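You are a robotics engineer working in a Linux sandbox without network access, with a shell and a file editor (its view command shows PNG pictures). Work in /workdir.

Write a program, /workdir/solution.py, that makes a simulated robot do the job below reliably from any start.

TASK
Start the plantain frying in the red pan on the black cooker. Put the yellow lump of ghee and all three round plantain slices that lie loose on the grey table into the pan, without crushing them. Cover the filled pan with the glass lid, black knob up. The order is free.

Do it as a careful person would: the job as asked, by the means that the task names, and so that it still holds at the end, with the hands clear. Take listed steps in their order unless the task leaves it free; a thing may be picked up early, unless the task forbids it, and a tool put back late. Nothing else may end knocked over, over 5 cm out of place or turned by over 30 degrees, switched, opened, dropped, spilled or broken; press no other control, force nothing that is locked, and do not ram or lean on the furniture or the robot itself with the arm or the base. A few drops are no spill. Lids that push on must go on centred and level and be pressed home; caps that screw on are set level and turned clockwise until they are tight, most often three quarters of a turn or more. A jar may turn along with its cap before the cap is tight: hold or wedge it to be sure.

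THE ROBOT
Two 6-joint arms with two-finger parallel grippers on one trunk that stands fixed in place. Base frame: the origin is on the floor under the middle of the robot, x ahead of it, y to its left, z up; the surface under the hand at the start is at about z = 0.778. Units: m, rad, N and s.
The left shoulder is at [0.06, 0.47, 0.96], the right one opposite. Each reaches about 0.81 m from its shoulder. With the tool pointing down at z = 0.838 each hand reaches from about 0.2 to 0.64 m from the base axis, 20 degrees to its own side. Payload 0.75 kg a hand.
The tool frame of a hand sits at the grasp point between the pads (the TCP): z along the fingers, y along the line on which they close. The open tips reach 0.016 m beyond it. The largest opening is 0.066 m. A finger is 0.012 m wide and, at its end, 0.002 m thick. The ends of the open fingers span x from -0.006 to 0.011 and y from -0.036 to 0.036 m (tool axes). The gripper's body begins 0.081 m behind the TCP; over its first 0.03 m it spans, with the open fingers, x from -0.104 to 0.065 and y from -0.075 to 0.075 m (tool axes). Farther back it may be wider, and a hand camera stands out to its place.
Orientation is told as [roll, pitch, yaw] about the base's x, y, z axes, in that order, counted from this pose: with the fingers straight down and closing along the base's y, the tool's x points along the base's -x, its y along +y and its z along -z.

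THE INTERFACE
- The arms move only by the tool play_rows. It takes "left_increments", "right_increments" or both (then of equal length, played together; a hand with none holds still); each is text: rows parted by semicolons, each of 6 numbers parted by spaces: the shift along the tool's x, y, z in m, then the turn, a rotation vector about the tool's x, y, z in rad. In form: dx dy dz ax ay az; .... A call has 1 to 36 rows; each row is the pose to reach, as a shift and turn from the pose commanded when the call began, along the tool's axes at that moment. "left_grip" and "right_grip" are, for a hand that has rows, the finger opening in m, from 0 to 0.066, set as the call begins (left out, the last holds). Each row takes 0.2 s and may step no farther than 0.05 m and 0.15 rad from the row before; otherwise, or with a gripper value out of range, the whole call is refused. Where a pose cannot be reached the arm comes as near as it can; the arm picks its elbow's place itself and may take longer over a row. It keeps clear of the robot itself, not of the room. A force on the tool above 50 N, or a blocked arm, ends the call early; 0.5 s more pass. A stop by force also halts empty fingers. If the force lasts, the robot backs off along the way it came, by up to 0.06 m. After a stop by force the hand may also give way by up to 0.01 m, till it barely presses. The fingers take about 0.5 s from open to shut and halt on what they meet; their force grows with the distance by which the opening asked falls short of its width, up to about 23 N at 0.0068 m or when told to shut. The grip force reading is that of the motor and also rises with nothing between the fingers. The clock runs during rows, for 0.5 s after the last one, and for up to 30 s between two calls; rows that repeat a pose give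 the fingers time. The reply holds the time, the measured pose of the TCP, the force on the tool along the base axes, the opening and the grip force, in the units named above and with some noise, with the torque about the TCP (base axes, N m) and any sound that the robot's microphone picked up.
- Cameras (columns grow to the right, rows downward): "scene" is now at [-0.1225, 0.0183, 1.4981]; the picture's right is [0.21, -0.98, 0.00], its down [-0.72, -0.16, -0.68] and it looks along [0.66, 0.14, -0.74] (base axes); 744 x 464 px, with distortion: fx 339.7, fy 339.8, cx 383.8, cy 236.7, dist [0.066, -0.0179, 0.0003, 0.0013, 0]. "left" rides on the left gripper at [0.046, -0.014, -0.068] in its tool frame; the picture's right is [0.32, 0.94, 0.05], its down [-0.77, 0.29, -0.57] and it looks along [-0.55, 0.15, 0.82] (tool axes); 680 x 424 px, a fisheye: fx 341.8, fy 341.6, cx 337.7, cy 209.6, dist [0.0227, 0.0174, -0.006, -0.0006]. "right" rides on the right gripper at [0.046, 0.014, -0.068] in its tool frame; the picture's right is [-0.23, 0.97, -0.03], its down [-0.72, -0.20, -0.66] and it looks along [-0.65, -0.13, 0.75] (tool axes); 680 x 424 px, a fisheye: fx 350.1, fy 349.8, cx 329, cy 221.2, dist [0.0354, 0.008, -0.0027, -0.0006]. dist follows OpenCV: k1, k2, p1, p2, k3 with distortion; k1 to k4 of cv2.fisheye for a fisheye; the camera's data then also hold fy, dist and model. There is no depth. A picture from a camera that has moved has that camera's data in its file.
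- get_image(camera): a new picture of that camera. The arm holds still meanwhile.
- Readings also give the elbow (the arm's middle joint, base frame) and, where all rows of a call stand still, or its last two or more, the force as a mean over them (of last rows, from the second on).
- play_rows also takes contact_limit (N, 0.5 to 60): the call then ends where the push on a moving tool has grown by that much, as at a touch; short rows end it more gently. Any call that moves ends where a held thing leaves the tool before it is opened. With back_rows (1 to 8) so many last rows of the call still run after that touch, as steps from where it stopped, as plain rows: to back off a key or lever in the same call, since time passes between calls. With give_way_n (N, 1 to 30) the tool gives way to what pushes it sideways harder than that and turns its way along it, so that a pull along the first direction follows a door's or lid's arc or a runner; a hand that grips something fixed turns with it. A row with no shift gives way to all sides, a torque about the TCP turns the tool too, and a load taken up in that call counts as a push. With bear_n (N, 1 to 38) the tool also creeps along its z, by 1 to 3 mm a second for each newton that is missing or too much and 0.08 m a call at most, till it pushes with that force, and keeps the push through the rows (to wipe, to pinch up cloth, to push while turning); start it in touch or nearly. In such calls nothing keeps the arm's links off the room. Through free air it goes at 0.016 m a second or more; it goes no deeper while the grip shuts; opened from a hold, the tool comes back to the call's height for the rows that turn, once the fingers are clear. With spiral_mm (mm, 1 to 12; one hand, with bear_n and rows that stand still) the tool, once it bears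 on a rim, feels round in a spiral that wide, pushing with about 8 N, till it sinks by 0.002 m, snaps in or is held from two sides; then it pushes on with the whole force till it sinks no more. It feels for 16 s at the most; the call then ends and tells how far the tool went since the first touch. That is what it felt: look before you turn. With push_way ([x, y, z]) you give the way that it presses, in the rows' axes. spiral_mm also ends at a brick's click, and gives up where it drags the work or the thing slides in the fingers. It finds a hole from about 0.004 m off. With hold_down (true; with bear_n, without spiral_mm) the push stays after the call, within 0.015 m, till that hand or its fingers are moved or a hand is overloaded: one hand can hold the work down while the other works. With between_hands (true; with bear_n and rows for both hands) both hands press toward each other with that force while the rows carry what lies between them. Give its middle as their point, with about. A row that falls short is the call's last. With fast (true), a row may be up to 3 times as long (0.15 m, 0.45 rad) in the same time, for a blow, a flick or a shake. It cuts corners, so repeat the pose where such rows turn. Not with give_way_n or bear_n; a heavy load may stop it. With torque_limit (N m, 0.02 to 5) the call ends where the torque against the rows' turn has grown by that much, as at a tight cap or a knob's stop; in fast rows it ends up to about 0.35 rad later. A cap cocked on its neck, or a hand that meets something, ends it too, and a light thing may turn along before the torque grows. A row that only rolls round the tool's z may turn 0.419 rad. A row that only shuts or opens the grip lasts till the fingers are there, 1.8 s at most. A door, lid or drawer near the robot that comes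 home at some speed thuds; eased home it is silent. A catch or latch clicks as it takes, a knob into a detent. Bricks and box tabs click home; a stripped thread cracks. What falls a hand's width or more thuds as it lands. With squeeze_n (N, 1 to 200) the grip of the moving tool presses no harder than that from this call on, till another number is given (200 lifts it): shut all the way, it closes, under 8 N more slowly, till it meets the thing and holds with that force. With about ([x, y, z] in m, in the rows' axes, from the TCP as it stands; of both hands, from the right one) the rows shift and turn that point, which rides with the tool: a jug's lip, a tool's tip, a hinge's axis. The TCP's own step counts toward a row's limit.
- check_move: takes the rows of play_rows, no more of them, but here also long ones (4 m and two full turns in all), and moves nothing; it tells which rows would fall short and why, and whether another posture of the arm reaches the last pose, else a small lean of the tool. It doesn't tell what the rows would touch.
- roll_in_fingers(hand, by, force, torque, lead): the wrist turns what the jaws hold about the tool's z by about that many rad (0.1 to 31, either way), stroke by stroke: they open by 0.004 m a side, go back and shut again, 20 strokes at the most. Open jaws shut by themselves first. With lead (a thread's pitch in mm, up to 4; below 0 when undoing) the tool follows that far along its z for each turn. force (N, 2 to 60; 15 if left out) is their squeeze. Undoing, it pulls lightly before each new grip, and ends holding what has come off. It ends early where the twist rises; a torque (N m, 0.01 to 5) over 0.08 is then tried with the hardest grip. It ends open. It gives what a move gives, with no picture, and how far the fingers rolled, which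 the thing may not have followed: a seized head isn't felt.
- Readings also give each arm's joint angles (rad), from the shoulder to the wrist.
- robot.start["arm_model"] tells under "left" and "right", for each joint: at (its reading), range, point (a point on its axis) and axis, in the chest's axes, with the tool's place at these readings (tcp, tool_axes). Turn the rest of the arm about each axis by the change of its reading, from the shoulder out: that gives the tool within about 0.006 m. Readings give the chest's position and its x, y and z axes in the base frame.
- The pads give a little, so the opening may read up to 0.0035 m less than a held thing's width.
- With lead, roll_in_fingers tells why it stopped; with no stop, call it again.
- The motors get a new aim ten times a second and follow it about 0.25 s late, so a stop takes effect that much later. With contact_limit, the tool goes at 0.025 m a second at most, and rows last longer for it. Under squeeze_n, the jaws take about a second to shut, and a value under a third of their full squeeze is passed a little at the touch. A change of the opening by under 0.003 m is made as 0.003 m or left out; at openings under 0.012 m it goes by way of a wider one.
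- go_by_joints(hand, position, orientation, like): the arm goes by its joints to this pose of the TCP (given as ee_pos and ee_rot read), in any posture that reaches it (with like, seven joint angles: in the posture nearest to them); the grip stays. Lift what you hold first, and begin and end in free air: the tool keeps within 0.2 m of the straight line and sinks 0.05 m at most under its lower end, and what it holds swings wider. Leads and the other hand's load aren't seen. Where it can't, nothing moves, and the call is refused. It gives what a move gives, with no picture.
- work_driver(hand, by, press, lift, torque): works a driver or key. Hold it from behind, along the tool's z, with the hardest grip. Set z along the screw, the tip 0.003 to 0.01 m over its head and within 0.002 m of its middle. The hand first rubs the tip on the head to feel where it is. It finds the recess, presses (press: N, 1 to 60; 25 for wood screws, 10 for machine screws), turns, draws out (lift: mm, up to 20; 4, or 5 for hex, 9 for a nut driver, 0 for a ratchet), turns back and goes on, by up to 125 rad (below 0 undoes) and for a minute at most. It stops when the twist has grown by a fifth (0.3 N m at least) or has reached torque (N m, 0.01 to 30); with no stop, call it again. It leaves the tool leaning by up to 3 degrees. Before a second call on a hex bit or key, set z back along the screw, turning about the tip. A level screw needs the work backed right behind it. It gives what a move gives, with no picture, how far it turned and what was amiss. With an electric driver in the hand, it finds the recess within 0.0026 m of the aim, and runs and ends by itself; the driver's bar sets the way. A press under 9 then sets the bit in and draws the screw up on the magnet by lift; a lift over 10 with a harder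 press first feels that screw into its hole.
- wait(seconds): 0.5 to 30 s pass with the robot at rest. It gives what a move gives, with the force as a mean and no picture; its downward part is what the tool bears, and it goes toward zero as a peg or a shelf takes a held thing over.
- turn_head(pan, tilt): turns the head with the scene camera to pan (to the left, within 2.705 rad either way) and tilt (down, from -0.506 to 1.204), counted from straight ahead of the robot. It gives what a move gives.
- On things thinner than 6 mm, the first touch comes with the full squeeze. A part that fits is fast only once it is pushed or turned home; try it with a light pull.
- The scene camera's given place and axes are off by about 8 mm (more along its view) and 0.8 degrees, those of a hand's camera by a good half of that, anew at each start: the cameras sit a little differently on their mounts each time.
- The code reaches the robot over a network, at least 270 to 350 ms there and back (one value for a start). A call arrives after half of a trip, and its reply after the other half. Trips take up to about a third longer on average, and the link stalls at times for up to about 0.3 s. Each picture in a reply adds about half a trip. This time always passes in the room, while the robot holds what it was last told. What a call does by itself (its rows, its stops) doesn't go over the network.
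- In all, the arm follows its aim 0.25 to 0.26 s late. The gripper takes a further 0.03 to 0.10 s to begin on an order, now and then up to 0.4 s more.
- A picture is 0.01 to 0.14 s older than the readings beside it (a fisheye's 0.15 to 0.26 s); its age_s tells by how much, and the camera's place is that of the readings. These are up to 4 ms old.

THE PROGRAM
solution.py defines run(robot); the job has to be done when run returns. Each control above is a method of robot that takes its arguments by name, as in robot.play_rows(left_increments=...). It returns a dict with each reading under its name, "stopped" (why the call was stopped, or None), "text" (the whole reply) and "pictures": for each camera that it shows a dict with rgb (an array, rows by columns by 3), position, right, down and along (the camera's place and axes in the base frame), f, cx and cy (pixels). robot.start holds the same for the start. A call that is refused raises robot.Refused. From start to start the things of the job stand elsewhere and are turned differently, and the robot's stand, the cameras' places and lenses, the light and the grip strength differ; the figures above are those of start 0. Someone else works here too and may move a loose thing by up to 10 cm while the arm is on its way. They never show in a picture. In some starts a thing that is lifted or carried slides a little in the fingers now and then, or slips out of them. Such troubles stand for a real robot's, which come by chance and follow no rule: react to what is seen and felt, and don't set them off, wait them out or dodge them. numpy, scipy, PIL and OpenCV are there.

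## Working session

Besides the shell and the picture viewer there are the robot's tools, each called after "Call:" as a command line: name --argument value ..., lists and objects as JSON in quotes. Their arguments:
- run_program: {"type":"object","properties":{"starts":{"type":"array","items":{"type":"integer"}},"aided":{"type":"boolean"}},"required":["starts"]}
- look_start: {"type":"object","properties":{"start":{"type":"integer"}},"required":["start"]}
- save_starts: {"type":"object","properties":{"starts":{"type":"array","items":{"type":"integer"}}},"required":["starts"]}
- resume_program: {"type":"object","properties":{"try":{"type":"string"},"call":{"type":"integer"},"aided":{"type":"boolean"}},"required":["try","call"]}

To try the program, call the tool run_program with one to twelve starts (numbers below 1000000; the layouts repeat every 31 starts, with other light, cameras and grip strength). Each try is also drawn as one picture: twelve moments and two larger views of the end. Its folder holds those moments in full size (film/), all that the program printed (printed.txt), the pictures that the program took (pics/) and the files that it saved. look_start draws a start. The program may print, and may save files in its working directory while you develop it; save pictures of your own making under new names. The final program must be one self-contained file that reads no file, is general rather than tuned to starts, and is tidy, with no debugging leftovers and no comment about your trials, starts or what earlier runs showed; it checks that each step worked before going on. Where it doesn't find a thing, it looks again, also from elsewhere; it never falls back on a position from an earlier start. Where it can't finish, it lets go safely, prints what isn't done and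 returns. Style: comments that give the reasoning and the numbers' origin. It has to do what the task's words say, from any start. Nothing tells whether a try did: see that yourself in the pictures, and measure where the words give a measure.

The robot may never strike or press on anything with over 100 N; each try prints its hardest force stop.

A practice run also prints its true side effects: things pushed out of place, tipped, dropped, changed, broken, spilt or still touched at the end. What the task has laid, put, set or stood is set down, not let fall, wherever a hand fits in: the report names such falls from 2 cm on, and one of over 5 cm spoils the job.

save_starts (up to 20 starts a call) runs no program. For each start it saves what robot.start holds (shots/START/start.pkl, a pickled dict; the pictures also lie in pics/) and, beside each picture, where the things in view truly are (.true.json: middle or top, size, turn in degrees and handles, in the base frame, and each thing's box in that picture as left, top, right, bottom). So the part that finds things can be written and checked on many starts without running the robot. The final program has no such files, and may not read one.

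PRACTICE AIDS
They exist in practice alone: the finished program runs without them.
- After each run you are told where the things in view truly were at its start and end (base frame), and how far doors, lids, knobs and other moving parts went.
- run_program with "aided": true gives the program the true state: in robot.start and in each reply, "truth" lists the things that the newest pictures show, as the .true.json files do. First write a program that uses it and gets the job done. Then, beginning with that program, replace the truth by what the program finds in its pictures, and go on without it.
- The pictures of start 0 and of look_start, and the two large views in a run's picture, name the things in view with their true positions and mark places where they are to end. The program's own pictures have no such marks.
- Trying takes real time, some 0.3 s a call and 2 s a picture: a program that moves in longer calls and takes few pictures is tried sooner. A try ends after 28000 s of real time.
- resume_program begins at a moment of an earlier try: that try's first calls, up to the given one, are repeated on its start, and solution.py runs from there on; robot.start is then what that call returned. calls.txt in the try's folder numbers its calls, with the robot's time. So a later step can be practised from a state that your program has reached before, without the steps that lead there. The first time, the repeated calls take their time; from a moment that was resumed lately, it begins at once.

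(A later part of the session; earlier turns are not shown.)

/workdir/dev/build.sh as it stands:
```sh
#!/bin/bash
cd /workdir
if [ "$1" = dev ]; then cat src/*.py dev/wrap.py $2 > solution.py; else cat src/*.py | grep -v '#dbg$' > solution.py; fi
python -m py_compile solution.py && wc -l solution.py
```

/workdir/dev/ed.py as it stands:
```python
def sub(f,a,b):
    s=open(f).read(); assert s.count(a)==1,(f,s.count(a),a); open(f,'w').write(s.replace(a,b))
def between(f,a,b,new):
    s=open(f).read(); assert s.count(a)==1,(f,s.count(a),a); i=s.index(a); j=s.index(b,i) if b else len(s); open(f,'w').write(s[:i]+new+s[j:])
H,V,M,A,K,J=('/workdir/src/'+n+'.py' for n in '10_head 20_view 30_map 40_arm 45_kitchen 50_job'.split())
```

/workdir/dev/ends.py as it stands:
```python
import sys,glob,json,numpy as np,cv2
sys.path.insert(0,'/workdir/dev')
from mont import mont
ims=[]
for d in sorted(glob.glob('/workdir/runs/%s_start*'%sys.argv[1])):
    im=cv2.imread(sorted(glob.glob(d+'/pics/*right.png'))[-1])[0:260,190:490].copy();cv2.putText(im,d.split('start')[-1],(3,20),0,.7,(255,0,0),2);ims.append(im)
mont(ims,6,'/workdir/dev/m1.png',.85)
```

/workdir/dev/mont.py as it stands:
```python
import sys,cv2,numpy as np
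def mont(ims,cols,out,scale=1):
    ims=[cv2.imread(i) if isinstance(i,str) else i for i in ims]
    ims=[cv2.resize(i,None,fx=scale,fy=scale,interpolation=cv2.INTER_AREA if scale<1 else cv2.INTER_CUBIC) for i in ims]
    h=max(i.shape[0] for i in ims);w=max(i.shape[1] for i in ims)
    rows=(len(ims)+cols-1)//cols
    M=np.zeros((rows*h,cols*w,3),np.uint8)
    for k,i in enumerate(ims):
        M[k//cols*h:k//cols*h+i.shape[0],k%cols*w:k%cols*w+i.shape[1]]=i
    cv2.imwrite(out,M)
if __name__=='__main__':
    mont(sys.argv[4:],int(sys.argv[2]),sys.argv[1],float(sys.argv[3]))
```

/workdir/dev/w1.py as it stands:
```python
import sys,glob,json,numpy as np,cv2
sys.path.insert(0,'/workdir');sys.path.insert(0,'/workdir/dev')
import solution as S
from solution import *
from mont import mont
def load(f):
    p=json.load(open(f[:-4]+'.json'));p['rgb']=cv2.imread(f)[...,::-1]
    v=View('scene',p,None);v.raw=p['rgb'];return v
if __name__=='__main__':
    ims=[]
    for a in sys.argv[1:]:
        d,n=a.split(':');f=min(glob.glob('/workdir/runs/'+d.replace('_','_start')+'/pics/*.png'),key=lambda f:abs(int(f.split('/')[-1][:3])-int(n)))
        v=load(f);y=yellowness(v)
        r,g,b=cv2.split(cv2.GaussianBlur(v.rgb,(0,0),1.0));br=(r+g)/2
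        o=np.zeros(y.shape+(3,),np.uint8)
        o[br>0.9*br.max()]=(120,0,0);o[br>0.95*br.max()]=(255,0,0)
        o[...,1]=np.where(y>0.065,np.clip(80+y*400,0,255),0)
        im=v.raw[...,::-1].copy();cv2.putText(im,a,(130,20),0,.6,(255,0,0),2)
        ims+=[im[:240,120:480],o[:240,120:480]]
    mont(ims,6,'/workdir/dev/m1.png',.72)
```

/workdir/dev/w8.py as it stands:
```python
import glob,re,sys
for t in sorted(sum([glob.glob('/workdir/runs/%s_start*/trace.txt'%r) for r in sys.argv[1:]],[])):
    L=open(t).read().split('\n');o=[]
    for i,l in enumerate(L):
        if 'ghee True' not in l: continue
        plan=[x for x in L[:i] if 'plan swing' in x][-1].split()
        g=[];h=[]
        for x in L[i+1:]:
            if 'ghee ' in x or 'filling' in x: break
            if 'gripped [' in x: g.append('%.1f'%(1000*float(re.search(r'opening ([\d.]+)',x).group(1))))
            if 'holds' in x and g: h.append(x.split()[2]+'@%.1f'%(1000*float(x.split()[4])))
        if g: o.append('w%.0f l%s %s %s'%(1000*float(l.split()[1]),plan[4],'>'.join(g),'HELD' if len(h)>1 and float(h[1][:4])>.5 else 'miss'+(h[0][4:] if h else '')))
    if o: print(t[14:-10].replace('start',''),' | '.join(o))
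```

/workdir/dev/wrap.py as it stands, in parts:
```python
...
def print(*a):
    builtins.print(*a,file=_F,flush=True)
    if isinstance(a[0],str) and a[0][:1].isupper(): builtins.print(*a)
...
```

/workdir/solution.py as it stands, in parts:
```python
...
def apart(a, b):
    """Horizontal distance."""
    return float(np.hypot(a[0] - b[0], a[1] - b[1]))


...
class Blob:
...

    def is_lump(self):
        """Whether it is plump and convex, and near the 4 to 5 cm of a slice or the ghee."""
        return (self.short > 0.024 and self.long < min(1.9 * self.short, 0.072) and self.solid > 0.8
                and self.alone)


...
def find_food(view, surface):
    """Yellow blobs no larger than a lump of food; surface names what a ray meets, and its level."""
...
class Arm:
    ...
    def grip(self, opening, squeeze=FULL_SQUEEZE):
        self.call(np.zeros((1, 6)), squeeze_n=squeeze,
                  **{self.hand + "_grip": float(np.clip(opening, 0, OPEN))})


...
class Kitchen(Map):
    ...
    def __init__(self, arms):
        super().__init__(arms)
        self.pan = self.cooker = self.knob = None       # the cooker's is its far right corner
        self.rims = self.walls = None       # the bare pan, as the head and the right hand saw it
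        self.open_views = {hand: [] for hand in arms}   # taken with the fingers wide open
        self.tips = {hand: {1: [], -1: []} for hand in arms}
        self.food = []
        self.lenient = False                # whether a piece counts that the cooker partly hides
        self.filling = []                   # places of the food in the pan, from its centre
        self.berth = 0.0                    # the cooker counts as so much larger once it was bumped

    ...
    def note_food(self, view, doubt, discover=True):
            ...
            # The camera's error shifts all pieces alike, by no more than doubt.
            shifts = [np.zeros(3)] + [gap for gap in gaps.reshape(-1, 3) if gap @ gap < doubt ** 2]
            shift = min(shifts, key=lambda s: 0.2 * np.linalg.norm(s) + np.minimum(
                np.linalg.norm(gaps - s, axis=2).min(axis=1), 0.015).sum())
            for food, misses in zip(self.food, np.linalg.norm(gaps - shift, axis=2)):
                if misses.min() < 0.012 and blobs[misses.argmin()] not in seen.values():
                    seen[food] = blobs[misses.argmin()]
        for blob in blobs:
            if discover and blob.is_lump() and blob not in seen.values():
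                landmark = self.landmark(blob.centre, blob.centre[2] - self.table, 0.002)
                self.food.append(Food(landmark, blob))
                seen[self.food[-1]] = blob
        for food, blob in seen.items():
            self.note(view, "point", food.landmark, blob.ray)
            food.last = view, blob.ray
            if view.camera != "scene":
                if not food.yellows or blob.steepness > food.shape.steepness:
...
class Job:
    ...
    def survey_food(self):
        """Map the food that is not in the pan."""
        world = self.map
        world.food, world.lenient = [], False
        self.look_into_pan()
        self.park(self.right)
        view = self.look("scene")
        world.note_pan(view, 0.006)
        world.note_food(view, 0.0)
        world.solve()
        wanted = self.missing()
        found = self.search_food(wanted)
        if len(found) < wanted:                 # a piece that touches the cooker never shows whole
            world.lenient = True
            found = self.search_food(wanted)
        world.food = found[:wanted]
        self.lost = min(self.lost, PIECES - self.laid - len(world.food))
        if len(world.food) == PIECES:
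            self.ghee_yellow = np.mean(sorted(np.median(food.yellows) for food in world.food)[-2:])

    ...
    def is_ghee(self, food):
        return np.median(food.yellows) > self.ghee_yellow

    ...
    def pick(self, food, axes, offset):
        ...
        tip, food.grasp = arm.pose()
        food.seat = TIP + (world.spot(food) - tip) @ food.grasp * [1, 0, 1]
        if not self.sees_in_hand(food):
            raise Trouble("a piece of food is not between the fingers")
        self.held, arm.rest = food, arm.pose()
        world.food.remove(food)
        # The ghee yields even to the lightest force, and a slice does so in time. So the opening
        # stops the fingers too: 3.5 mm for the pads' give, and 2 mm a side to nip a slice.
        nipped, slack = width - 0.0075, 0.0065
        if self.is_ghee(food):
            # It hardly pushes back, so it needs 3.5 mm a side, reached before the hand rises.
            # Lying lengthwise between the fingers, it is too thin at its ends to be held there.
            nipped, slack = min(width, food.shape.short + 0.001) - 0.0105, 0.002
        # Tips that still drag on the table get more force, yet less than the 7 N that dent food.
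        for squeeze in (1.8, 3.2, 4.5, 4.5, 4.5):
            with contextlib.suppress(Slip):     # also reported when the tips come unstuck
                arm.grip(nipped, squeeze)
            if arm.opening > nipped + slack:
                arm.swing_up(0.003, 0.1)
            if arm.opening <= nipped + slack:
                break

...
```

```bash
cd /workdir/dev; python - <<'E'
from ed import *
sub(J,"""        nipped, slack = width - 0.0075, 0.0065
        if self.is_ghee(food):
            # It hardly pushes back, so it needs 3.5 mm a side, reached before the hand rises.
            # Lying lengthwise between the fingers, it is too thin at its ends to be held there.
            nipped, slack = min(width, food.shape.short + 0.001) - 0.0105, 0.002
        # Tips that still drag on the table get more force, yet less than the 7 N that dent food.
        for squeeze in (1.8, 3.2, 4.5, 4.5, 4.5):
""","""        nipped, slack, least = width - 0.0075, 0.0065, 1.8
        if self.is_ghee(food):
            # Its outer 4 to 5 mm are too thin to hold it by, and lengthwise more. The fingers pass
            # them in one go, since a further small order would slacken the grip.
            nipped, slack, least = 0.7 * min(width, food.shape.short + 0.001), 0.0025, 4.5
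        # Tips that still drag on the table get more force, yet less than the 7 N that dent food.
        for squeeze in np.minimum(least + 1.4 * np.arange(5), 4.5).tolist():
""")
sub(V,"""    def is_lump(self):
        \"\"\"Whether it is plump and convex, and near the 4 to 5 cm of a slice or the ghee.\"\"\"
        return (self.short > 0.024 and self.long < min(1.9 * self.short, 0.072) and self.solid > 0.8
                and self.alone)
""","""    def is_lump(self, dented):
        \"\"\"Whether it is plump and convex, and near the 4 to 5 cm of a slice or the ghee.\"\"\"
        short = self.short + 0.01 * dented      # a grip takes so much off the ghee
        return (short > 0.024 and self.long < min(1.9 * short, 0.072) and self.long > 0.03
                and self.solid > 0.8 and self.alone)
""")
sub(K,"blob.is_lump()","blob.is_lump(self.lenient)")
sub(K,"# whether a piece counts that the cooker partly hides","# whether a dented or partly hidden piece counts")
sub(J,"# a piece that touches the cooker never shows whole","# a piece may be dented, or touch the cooker")
E
cd ..; dev/build.sh; awk 'length>100' solution.py; cd dev; python - <<'E'
from w1 import *
surf=lambda v,r:('table',0.789)
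for n in (225,229,261,264,282,287):
    v=load('../runs/058_start476471/pics/%d_right.png'%n)
    print(n,[(b.centre[:2].round(2).tolist(),round(b.short*1e3),round(b.long*1e3),round(b.solid,2),bool(b.is_lump(False))) for b in find_food(v,surf) if b.is_lump(True)])
# false lumps within reach in the survey pictures
c=[0,0];ex=[]
for d in sorted(glob.glob('../runs/04[06]_start*')+glob.glob('../runs/05[68]_start*')):
    fs=sorted(glob.glob(d+'/pics/*.png'));sc=[i for i,f in enumerate(fs) if 'scene' in f]
    for f in fs[sc[2]+1:sc[2]+3]:
        for b in find_food(load(f),surf):
            if b.whole and apart(b.centre,[.06,-.47])<.9:
                c[0]+=b.is_lump(False)
                if b.is_lump(True) and not b.is_lump(False): c[1]+=1;ex.append((b.centre[:2].round(2).tolist(),round(b.short*1e3),round(b.long*1e3)))
print(c,ex[:12])
E
```

```text
1755 solution.py
225 [([0.62, -0.21], 35, 62, np.float64(0.95), True)]
229 [([0.82, -0.41], 31, 50, np.float64(0.89), True), ([0.87, -0.39], 23, 44, np.float64(0.88), False), ([0.62, -0.19], 39, 68, np.float64(0.94), True)]
261 [([0.62, -0.21], 31, 70, np.float64(0.89), False)]
264 [([0.82, -0.41], 28, 50, np.float64(0.88), True), ([0.87, -0.39], 22, 44, np.float64(0.89), False)]
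282 [([0.62, -0.21], 31, 70, np.float64(0.9), False)]
287 [([0.25, -0.11], 19, 51, np.float64(0.84), False), ([0.82, -0.41], 31, 49, np.float64(0.85), True), ([0.87, -0.39], 25, 47, np.float64(0.88), True)]
[np.int64(343), 8] [([0.84, -0.22], 26, 59), ([0.91, -0.23], 17, 38), ([0.96, -0.41], 33, 72), ([0.78, -0.4], 30, 68), ([0.78, -0.39], 21, 49), ([0.82, -0.65], 23, 56), ([0.93, -0.36], 14, 45), ([0.81, -0.46], 21, 56)]
```

```bash
cd /workdir/dev; python - <<'E'
from ed import *
sub(V,"""    def is_lump(self, dented):""","""    def is_lump(self, lenient):""")
sub(V,"""        short = self.short + 0.01 * dented      # a grip takes so much off the ghee
        return (short > 0.024 and self.long < min(1.9 * short, 0.072) and self.long > 0.03
                and self.solid > 0.8 and self.alone)
""","""        dent = 0.01 * (lenient and self.yellow > 0.5)   # a grip leaves the ghee so much narrower
        return (self.short > 0.024 and self.long < min(1.9 * (self.short + dent), 0.072 + dent)
                and self.solid > 0.8 and self.alone)
""")
E
cd ..; cat dev/foodonly.py; dev/build.sh dev dev/foodonly.py
```

```text
def _run(robot):
    job=Job(robot);job.patience=12
    job.survey_cooker();job.fill_pan();job.park(job.right);print('Missing',job.missing())
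1838 solution.py
```

Call:
run_program --starts '[476471,590709,733043,891351,972765,720233]' --aided true

```text
start 476471: the program ran to its end; ended at 257 s after 160 calls; force stops 0; side effects: none; picture: runs/064_start476471/film.png
truly, at the start (base frame, m): ghee lump middle [0.637, -0.2, 0.797]; red kadai pan middle [0.383, -0.04, 0.894], turned 4.0 degrees; plantain slice middle [0.638, -0.279, 0.794]; plantain slice middle [0.616, -0.351, 0.795]; plantain slice middle [0.694, -0.237, 0.794]; glass pan lid middle [0.497, 0.324, 0.819], turned 77.0 degrees; lock key middle [0.313, -0.199, 0.848], slid to -0.0 (shut 0.0, open 0.001); timer key middle [0.338, -0.198, 0.848], slid to -0.0 (shut 0.0, open 0.001); down key middle [0.361, -0.198, 0.848], slid to -0.0 (shut 0.0, open 0.001); up key middle [0.475, -0.197, 0.848], slid to -0.0 (shut 0.0, open 0.001); menu key middle [0.499, -0.197, 0.848], slid to -0.0 (shut 0.0, open 0.001); induction cooker middle [0.412, -0.042, 0.819], turned 1.0 degrees; power key middle [0.525, -0.197, 0.848], slid to -0.0 (shut 0.0, open 0.001)
truly, at the end (base frame, m): ghee lump middle [0.4, -0.003, -80.146]; red kadai pan middle [0.383, -0.04, 0.894], turned 4.0 degrees; plantain slice middle [0.418, -0.061, 0.858]; plantain slice middle [0.358, -0.08, 0.859]; plantain slice middle [0.357, 0.0, 0.858]; glass pan lid middle [0.497, 0.324, 0.819], turned 77.0 degrees; induction cooker cord middle [0.337, 0.42, 0.816]; socket switch middle [0.384, 0.773, 0.979], turned to 8.0 degrees (shut -8.0, open 8.0); induction cooker plug middle [0.458, 0.772, 0.979], turned 1.0 degrees; lock key middle [0.313, -0.199, 0.848], slid to -0.0 (shut 0.0, open 0.001); timer key middle [0.338, -0.198, 0.848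], slid to -0.0 (shut 0.0, open 0.001); down key middle [0.361, -0.198, 0.848], slid to -0.0 (shut 0.0, open 0.001)
truly, parts that move: lock key slides from 0 (shut) to 1 (open) mm: -0 at the start, -0 to -0 on the way, -0 at the end; timer key slides from 0 (shut) to 1 (open) mm: -0 at the start, -0 to -0 on the way, -0 at the end; down key slides from 0 (shut) to 1 (open) mm: -0 at the start, -0 to -0 on the way, -0 at the end; up key slides from 0 (shut) to 1 (open) mm: -0 at the start, -0 to -0 on the way, -0 at the end; menu key slides from 0 (shut) to 1 (open) mm: -0 at the start, -0 to -0 on the way, -0 at the end; power key slides from 0 (shut) to 1 (open) mm: -0 at the start, -0 to -0 on the way, -0 at the end; socket switch turns from -8 (shut) to 8 (open) degrees: 8 at the start, 8 to 8 on the way, 8 at the end
Missing 0

start 590709: the program ran to its end; ended at 266 s after 163 calls; force stops 0; side effects: none; picture: runs/064_start590709/film.png
truly, at the start (base frame, m): ghee lump middle [0.648, -0.18, 0.785]; red kadai pan middle [0.404, 0.034, 0.882], turned 96.0 degrees; plantain slice middle [0.651, -0.259, 0.781]; plantain slice middle [0.63, -0.331, 0.783]; plantain slice middle [0.706, -0.217, 0.781]; glass pan lid middle [0.427, 0.484, 0.806], turned 172.0 degrees; lock key middle [0.324, -0.184, 0.835], slid to -0.0 (shut 0.0, open 0.001); timer key middle [0.349, -0.184, 0.835], slid to -0.0 (shut 0.0, open 0.001); down key middle [0.372, -0.183, 0.835], slid to -0.0 (shut 0.0, open 0.001); induction cooker middle [0.421, -0.026, 0.806], turned 1.0 degrees; up key middle [0.486, -0.18, 0.835], slid to -0.0 (shut 0.0, open 0.001); menu key middle [0.51, -0.18, 0.835], slid to -0.0 (shut 0.0, open 0.001); induction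 cooker cord middle [0.436, 0.434, 0.806]
truly, at the end (base frame, m): ghee lump middle [0.357, 0.025, -80.159]; red kadai pan middle [0.404, 0.034, 0.882], turned 96.0 degrees; plantain slice middle [0.379, 0.067, 0.845]; plantain slice middle [0.397, -0.013, 0.847]; plantain slice middle [0.437, 0.053, 0.845]; glass pan lid middle [0.427, 0.484, 0.806], turned 172.0 degrees; induction cooker cord middle [0.436, 0.434, 0.806]; socket switch middle [0.379, 0.789, 0.966], turned to 8.0 degrees (shut -8.0, open 8.0); induction cooker plug middle [0.453, 0.789, 0.966], turned 1.0 degrees
truly, parts that move: lock key slides from 0 (shut) to 1 (open) mm: -0 at the start, -0 to -0 on the way, -0 at the end; timer key slides from 0 (shut) to 1 (open) mm: -0 at the start, -0 to -0 on the way, -0 at the end; down key slides from 0 (shut) to 1 (open) mm: -0 at the start, -0 to -0 on the way, -0 at the end; up key slides from 0 (shut) to 1 (open) mm: -0 at the start, -0 to -0 on the way, -0 at the end; menu key slides from 0 (shut) to 1 (open) mm: -0 at the start, -0 to -0 on the way, -0 at the end; socket switch turns from -8 (shut) to 8 (open) degrees: 8 at the start, 8 to 8 on the way, 8 at the end; power key slides from 0 (shut) to 1 (open) mm: -0 at the start, -0 to -0 on the way, -0 at the end
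Missing 0

start 733043: the program ran to its end; ended at 261 s after 167 calls; force stops 0; side effects: none; picture: runs/064_start733043/film.png
truly, at the start (base frame, m): ghee lump middle [0.637, -0.135, 0.779]; red kadai pan middle [0.408, 0.064, 0.876], turned -89.0 degrees; plantain slice middle [0.643, -0.215, 0.775]; plantain slice middle [0.625, -0.287, 0.777]; plantain slice middle [0.696, -0.17, 0.776]; glass pan lid middle [0.37, 0.456, 0.801], turned -16.0 degrees; lock key middle [0.314, -0.152, 0.829], slid to -0.0 (shut 0.0, open 0.001); timer key middle [0.338, -0.151, 0.829], slid to -0.0 (shut 0.0, open 0.001); down key middle [0.361, -0.149, 0.829], slid to -0.0 (shut 0.0, open 0.001); induction cooker middle [0.404, 0.009, 0.8], turned 4.0 degrees; up key middle [0.475, -0.142, 0.829], slid to -0.0 (shut 0.0, open 0.001); menu key middle [0.499, -0.141, 0.829], slid to -0.0 (shut 0.0, open 0.001); induction cooker cord middle [0.41, 0.473, 0.792]
truly, at the end (base frame, m): ghee lump middle [0.362, 0.032, -80.164]; red kadai pan middle [0.408, 0.064, 0.876], turned -89.0 degrees; plantain slice middle [0.383, 0.102, 0.839]; plantain slice middle [0.424, 0.021, 0.841]; plantain slice middle [0.446, 0.087, 0.84]; glass pan lid middle [0.37, 0.456, 0.801], turned -16.0 degrees; induction cooker cord middle [0.41, 0.473, 0.792]
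truly, parts that move: lock key slides from 0 (shut) to 1 (open) mm: -0 at the start, -0 to -0 on the way, -0 at the end; timer key slides from 0 (shut) to 1 (open) mm: -0 at the start, -0 to -0 on the way, -0 at the end; down key slides from 0 (shut) to 1 (open) mm: -0 at the start, -0 to -0 on the way, -0 at the end; up key slides from 0 (shut) to 1 (open) mm: -0 at the start, -0 to -0 on the way, -0 at the end; menu key slides from 0 (shut) to 1 (open) mm: -0 at the start, -0 to -0 on the way, -0 at the end; power key slides from 0 (shut) to 1 (open) mm: -0 at the start, -0 to -0 on the way, -0 at the end
Looking again: the right arm halted: stopped in row 6 (right hand): the held thing left the tool; the commanded pose is now the measured one.
Missing 0

start 891351: the program ran to its end; ended at 240 s after 159 calls; force stops 0; side effects: none; picture: runs/064_start891351/film.png
truly, at the start (base frame, m): ghee lump middle [0.672, -0.143, 0.785]; red kadai pan middle [0.427, 0.002, 0.882], turned -101.0 degrees; plantain slice middle [0.663, -0.222, 0.781]; plantain slice middle [0.633, -0.29, 0.783]; plantain slice middle [0.725, -0.187, 0.782]; glass pan lid middle [0.479, 0.532, 0.807], turned -161.0 degrees; lock key middle [0.351, -0.102, 0.836], slid to -0.0 (shut 0.0, open 0.001); timer key middle [0.376, -0.105, 0.836], slid to -0.0 (shut 0.0, open 0.001); induction cooker middle [0.469, 0.041, 0.806], turned -7.0 degrees
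truly, at the end (base frame, m): ghee lump middle [0.377, -0.008, 0.849]; red kadai pan middle [0.427, 0.002, 0.882], turned -101.0 degrees; plantain slice middle [0.422, 0.043, 0.845]; plantain slice middle [0.424, -0.045, 0.847]; plantain slice middle [0.468, 0.0, 0.846]; glass pan lid middle [0.479, 0.532, 0.807], turned -161.0 degrees
truly, parts that move: lock key slides from 0 (shut) to 1 (open) mm: -0 at the start, -0 to -0 on the way, -0 at the end; timer key slides from 0 (shut) to 1 (open) mm: -0 at the start, -0 to -0 on the way, -0 at the end; down key slides from 0 (shut) to 1 (open) mm: -0 at the start, -0 to -0 on the way, -0 at the end; up key slides from 0 (shut) to 1 (open) mm: -0 at the start, -0 to -0 on the way, -0 at the end; menu key slides from 0 (shut) to 1 (open) mm: -0 at the start, -0 to -0 on the way, -0 at the end; power key slides from 0 (shut) to 1 (open) mm: -0 at the start, -0 to -0 on the way, -0 at the end
Missing 0

start 972765: the program ran to its end; ended at 351 s after 220 calls; force stops 0; side effects: none; picture: runs/064_start972765/film.png
truly, at the start (base frame, m): ghee lump middle [0.656, -0.071, 0.782]; red kadai pan middle [0.427, 0.022, 0.879], turned -144.0 degrees; plantain slice middle [0.665, -0.15, 0.778]; plantain slice middle [0.65, -0.223, 0.78]; plantain slice middle [0.717, -0.103, 0.778]; glass pan lid middle [0.435, 0.533, 0.804], turned 174.0 degrees; lock key middle [0.334, -0.099, 0.832], slid to -0.0 (shut 0.0, open 0.001); timer key middle [0.358, -0.097, 0.832], slid to -0.0 (shut 0.0, open 0.001); down key middle [0.381, -0.094, 0.832], slid to -0.0 (shut 0.0, open 0.001); induction cooker middle [0.419, 0.066, 0.803], turned 6.0 degrees
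truly, at the end (base frame, m): ghee lump middle [0.384, 0.014, 0.844]; red kadai pan middle [0.427, 0.022, 0.879], turned -144.0 degrees; plantain slice middle [0.465, 0.021, 0.842]; plantain slice middle [0.424, 0.062, 0.844]; plantain slice middle [0.42, -0.025, 0.842]; glass pan lid middle [0.435, 0.533, 0.804], turned 174.0 degrees; induction cooker cord middle [0.438, 0.521, 0.801]
truly, parts that move: lock key slides from 0 (shut) to 1 (open) mm: -0 at the start, -0 to -0 on the way, -0 at the end; timer key slides from 0 (shut) to 1 (open) mm: -0 at the start, -0 to -0 on the way, -0 at the end; down key slides from 0 (shut) to 1 (open) mm: -0 at the start, -0 to -0 on the way, -0 at the end; up key slides from 0 (shut) to 1 (open) mm: -0 at the start, -0 to -0 on the way, -0 at the end; menu key slides from 0 (shut) to 1 (open) mm: -0 at the start, -0 to -0 on the way, -0 at the end; power key slides from 0 (shut) to 1 (open) mm: -0 at the start, -0 to -0 on the way, -0 at the end
Missing 0

start 720233: the program ran to its end; ended at 239 s after 153 calls; force stops 0; side effects: none; picture: runs/064_start720233/film.png
truly, at the start (base frame, m): ghee lump middle [0.603, -0.141, 0.785]; red kadai pan middle [0.359, 0.03, 0.882], turned 3.0 degrees; plantain slice middle [0.606, -0.221, 0.781]; plantain slice middle [0.586, -0.293, 0.783]; plantain slice middle [0.661, -0.178, 0.781]; glass pan lid middle [0.372, 0.455, 0.807], turned 138.0 degrees; lock key middle [0.279, -0.147, 0.835], slid to -0.0 (shut 0.0, open 0.001); timer key middle [0.304, -0.146, 0.835], slid to -0.0 (shut 0.0, open 0.001); down key middle [0.327, -0.146, 0.835], slid to -0.0 (shut 0.0, open 0.001); up key middle [0.441, -0.142, 0.835], slid to -0.0 (shut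 0.0, open 0.001); induction cooker middle [0.375, 0.012, 0.806], turned 2.0 degrees; menu key middle [0.465, -0.141, 0.835], slid to -0.0 (shut 0.0, open 0.001); power key middle [0.491, -0.141, 0.835], slid to -0.0 (shut 0.0, open 0.001)
truly, at the end (base frame, m): ghee lump middle [0.313, 0.022, -80.159]; red kadai pan middle [0.359, 0.03, 0.882], turned 3.0 degrees; plantain slice middle [0.335, 0.065, 0.845]; plantain slice middle [0.358, -0.017, 0.847]; plantain slice middle [0.4, 0.028, 0.845]; glass pan lid middle [0.372, 0.455, 0.807], turned 138.0 degrees; induction cooker cord middle [0.403, 0.477, 0.797]
truly, parts that move: lock key slides from 0 (shut) to 1 (open) mm: -0 at the start, -0 to -0 on the way, -0 at the end; timer key slides from 0 (shut) to 1 (open) mm: -0 at the start, -0 to -0 on the way, -0 at the end; down key slides from 0 (shut) to 1 (open) mm: -0 at the start, -0 to -0 on the way, -0 at the end; up key slides from 0 (shut) to 1 (open) mm: -0 at the start, -0 to -0 on the way, -0 at the end; menu key slides from 0 (shut) to 1 (open) mm: -0 at the start, -0 to -0 on the way, -0 at the end; power key slides from 0 (shut) to 1 (open) mm: -0 at the start, -0 to -0 on the way, -0 at the end
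Missing 0
```

```bash
cd /workdir && python dev/w8.py 064 2>&1 | tail -40; python dev/ends.py 064; ls
```

```text
064_476471 w43 l0.60 28.6 HELD
064_590709 w42 l0.88 29.3 HELD
064_720233 w43 l0.75 28.9 HELD
064_733043 w43 l0.88 29.4 HELD
064_891351 w42 l0.90 28.8 HELD
064_972765 w50 l0.88 31.6 HELD
__pycache__
dev
pics
runs
shots
solution.py
src
start0
trace.txt
```

View /workdir/dev/m1.png

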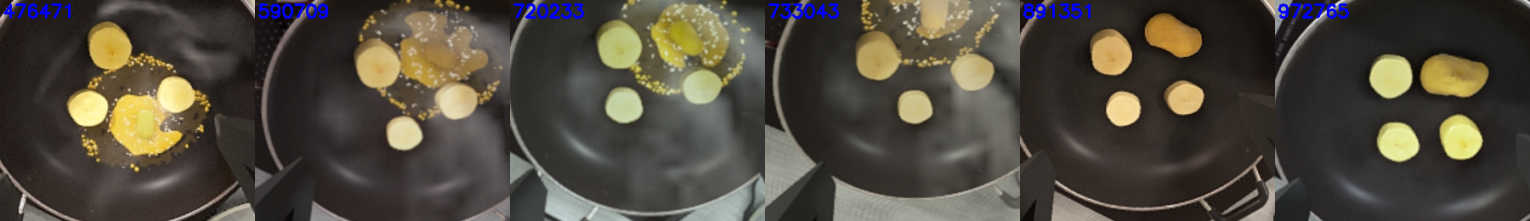

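```bash
cd /workdir && dev/build.sh; wc solution.py; awk 'length>100' solution.py | wc -l; grep -n -i "truth\|debug\|open(\|imwrite\|save\|pickle\|trial\|start 0" solution.py; diff dev/final_058.py solution.py
```

```text
1755 solution.py
 1755 10966 89997 solution.py
0
250c250
<     def is_lump(self):
---
>     def is_lump(self, lenient):
252,253c252,254
<         return (self.short > 0.024 and self.long < min(1.9 * self.short, 0.072) and self.solid > 0.8
<                 and self.alone)
---
>         dent = 0.01 * (lenient and self.yellow > 0.5)   # a grip leaves the ghee so much narrower
>         return (self.short > 0.024 and self.long < min(1.9 * (self.short + dent), 0.072 + dent)
>                 and self.solid > 0.8 and self.alone)
837c838
<         self.lenient = False                # whether a piece counts that the cooker partly hides
---
>         self.lenient = False                # whether a dented or partly hidden piece counts
983c984
<             if discover and blob.is_lump() and blob not in seen.values():
---
>             if discover and blob.is_lump(self.lenient) and blob not in seen.values():
1295c1296
<         if len(found) < wanted:                 # a piece that touches the cooker never shows whole
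---
>         if len(found) < wanted:                 # a piece may be dented, or touch the cooker
1429c1430
<         nipped, slack = width - 0.0075, 0.0065
---
>         nipped, slack, least = width - 0.0075, 0.0065, 1.8
1431,1433c1432,1434
<             # It hardly pushes back, so it needs 3.5 mm a side, reached before the hand rises.
<             # Lying lengthwise between the fingers, it is too thin at its ends to be held there.
<             nipped, slack = min(width, food.shape.short + 0.001) - 0.0105, 0.002
---
>             # Its outer 4 to 5 mm are too thin to hold it by, and lengthwise more. The fingers pass
>             # them in one go, since a further small order would slacken the grip.
>             nipped, slack, least = 0.7 * min(width, food.shape.short + 0.001), 0.0025, 4.5
1435c1436
<         for squeeze in (1.8, 3.2, 4.5, 4.5, 4.5):
---
>         for squeeze in np.minimum(least + 1.4 * np.arange(5), 4.5).tolist():
```

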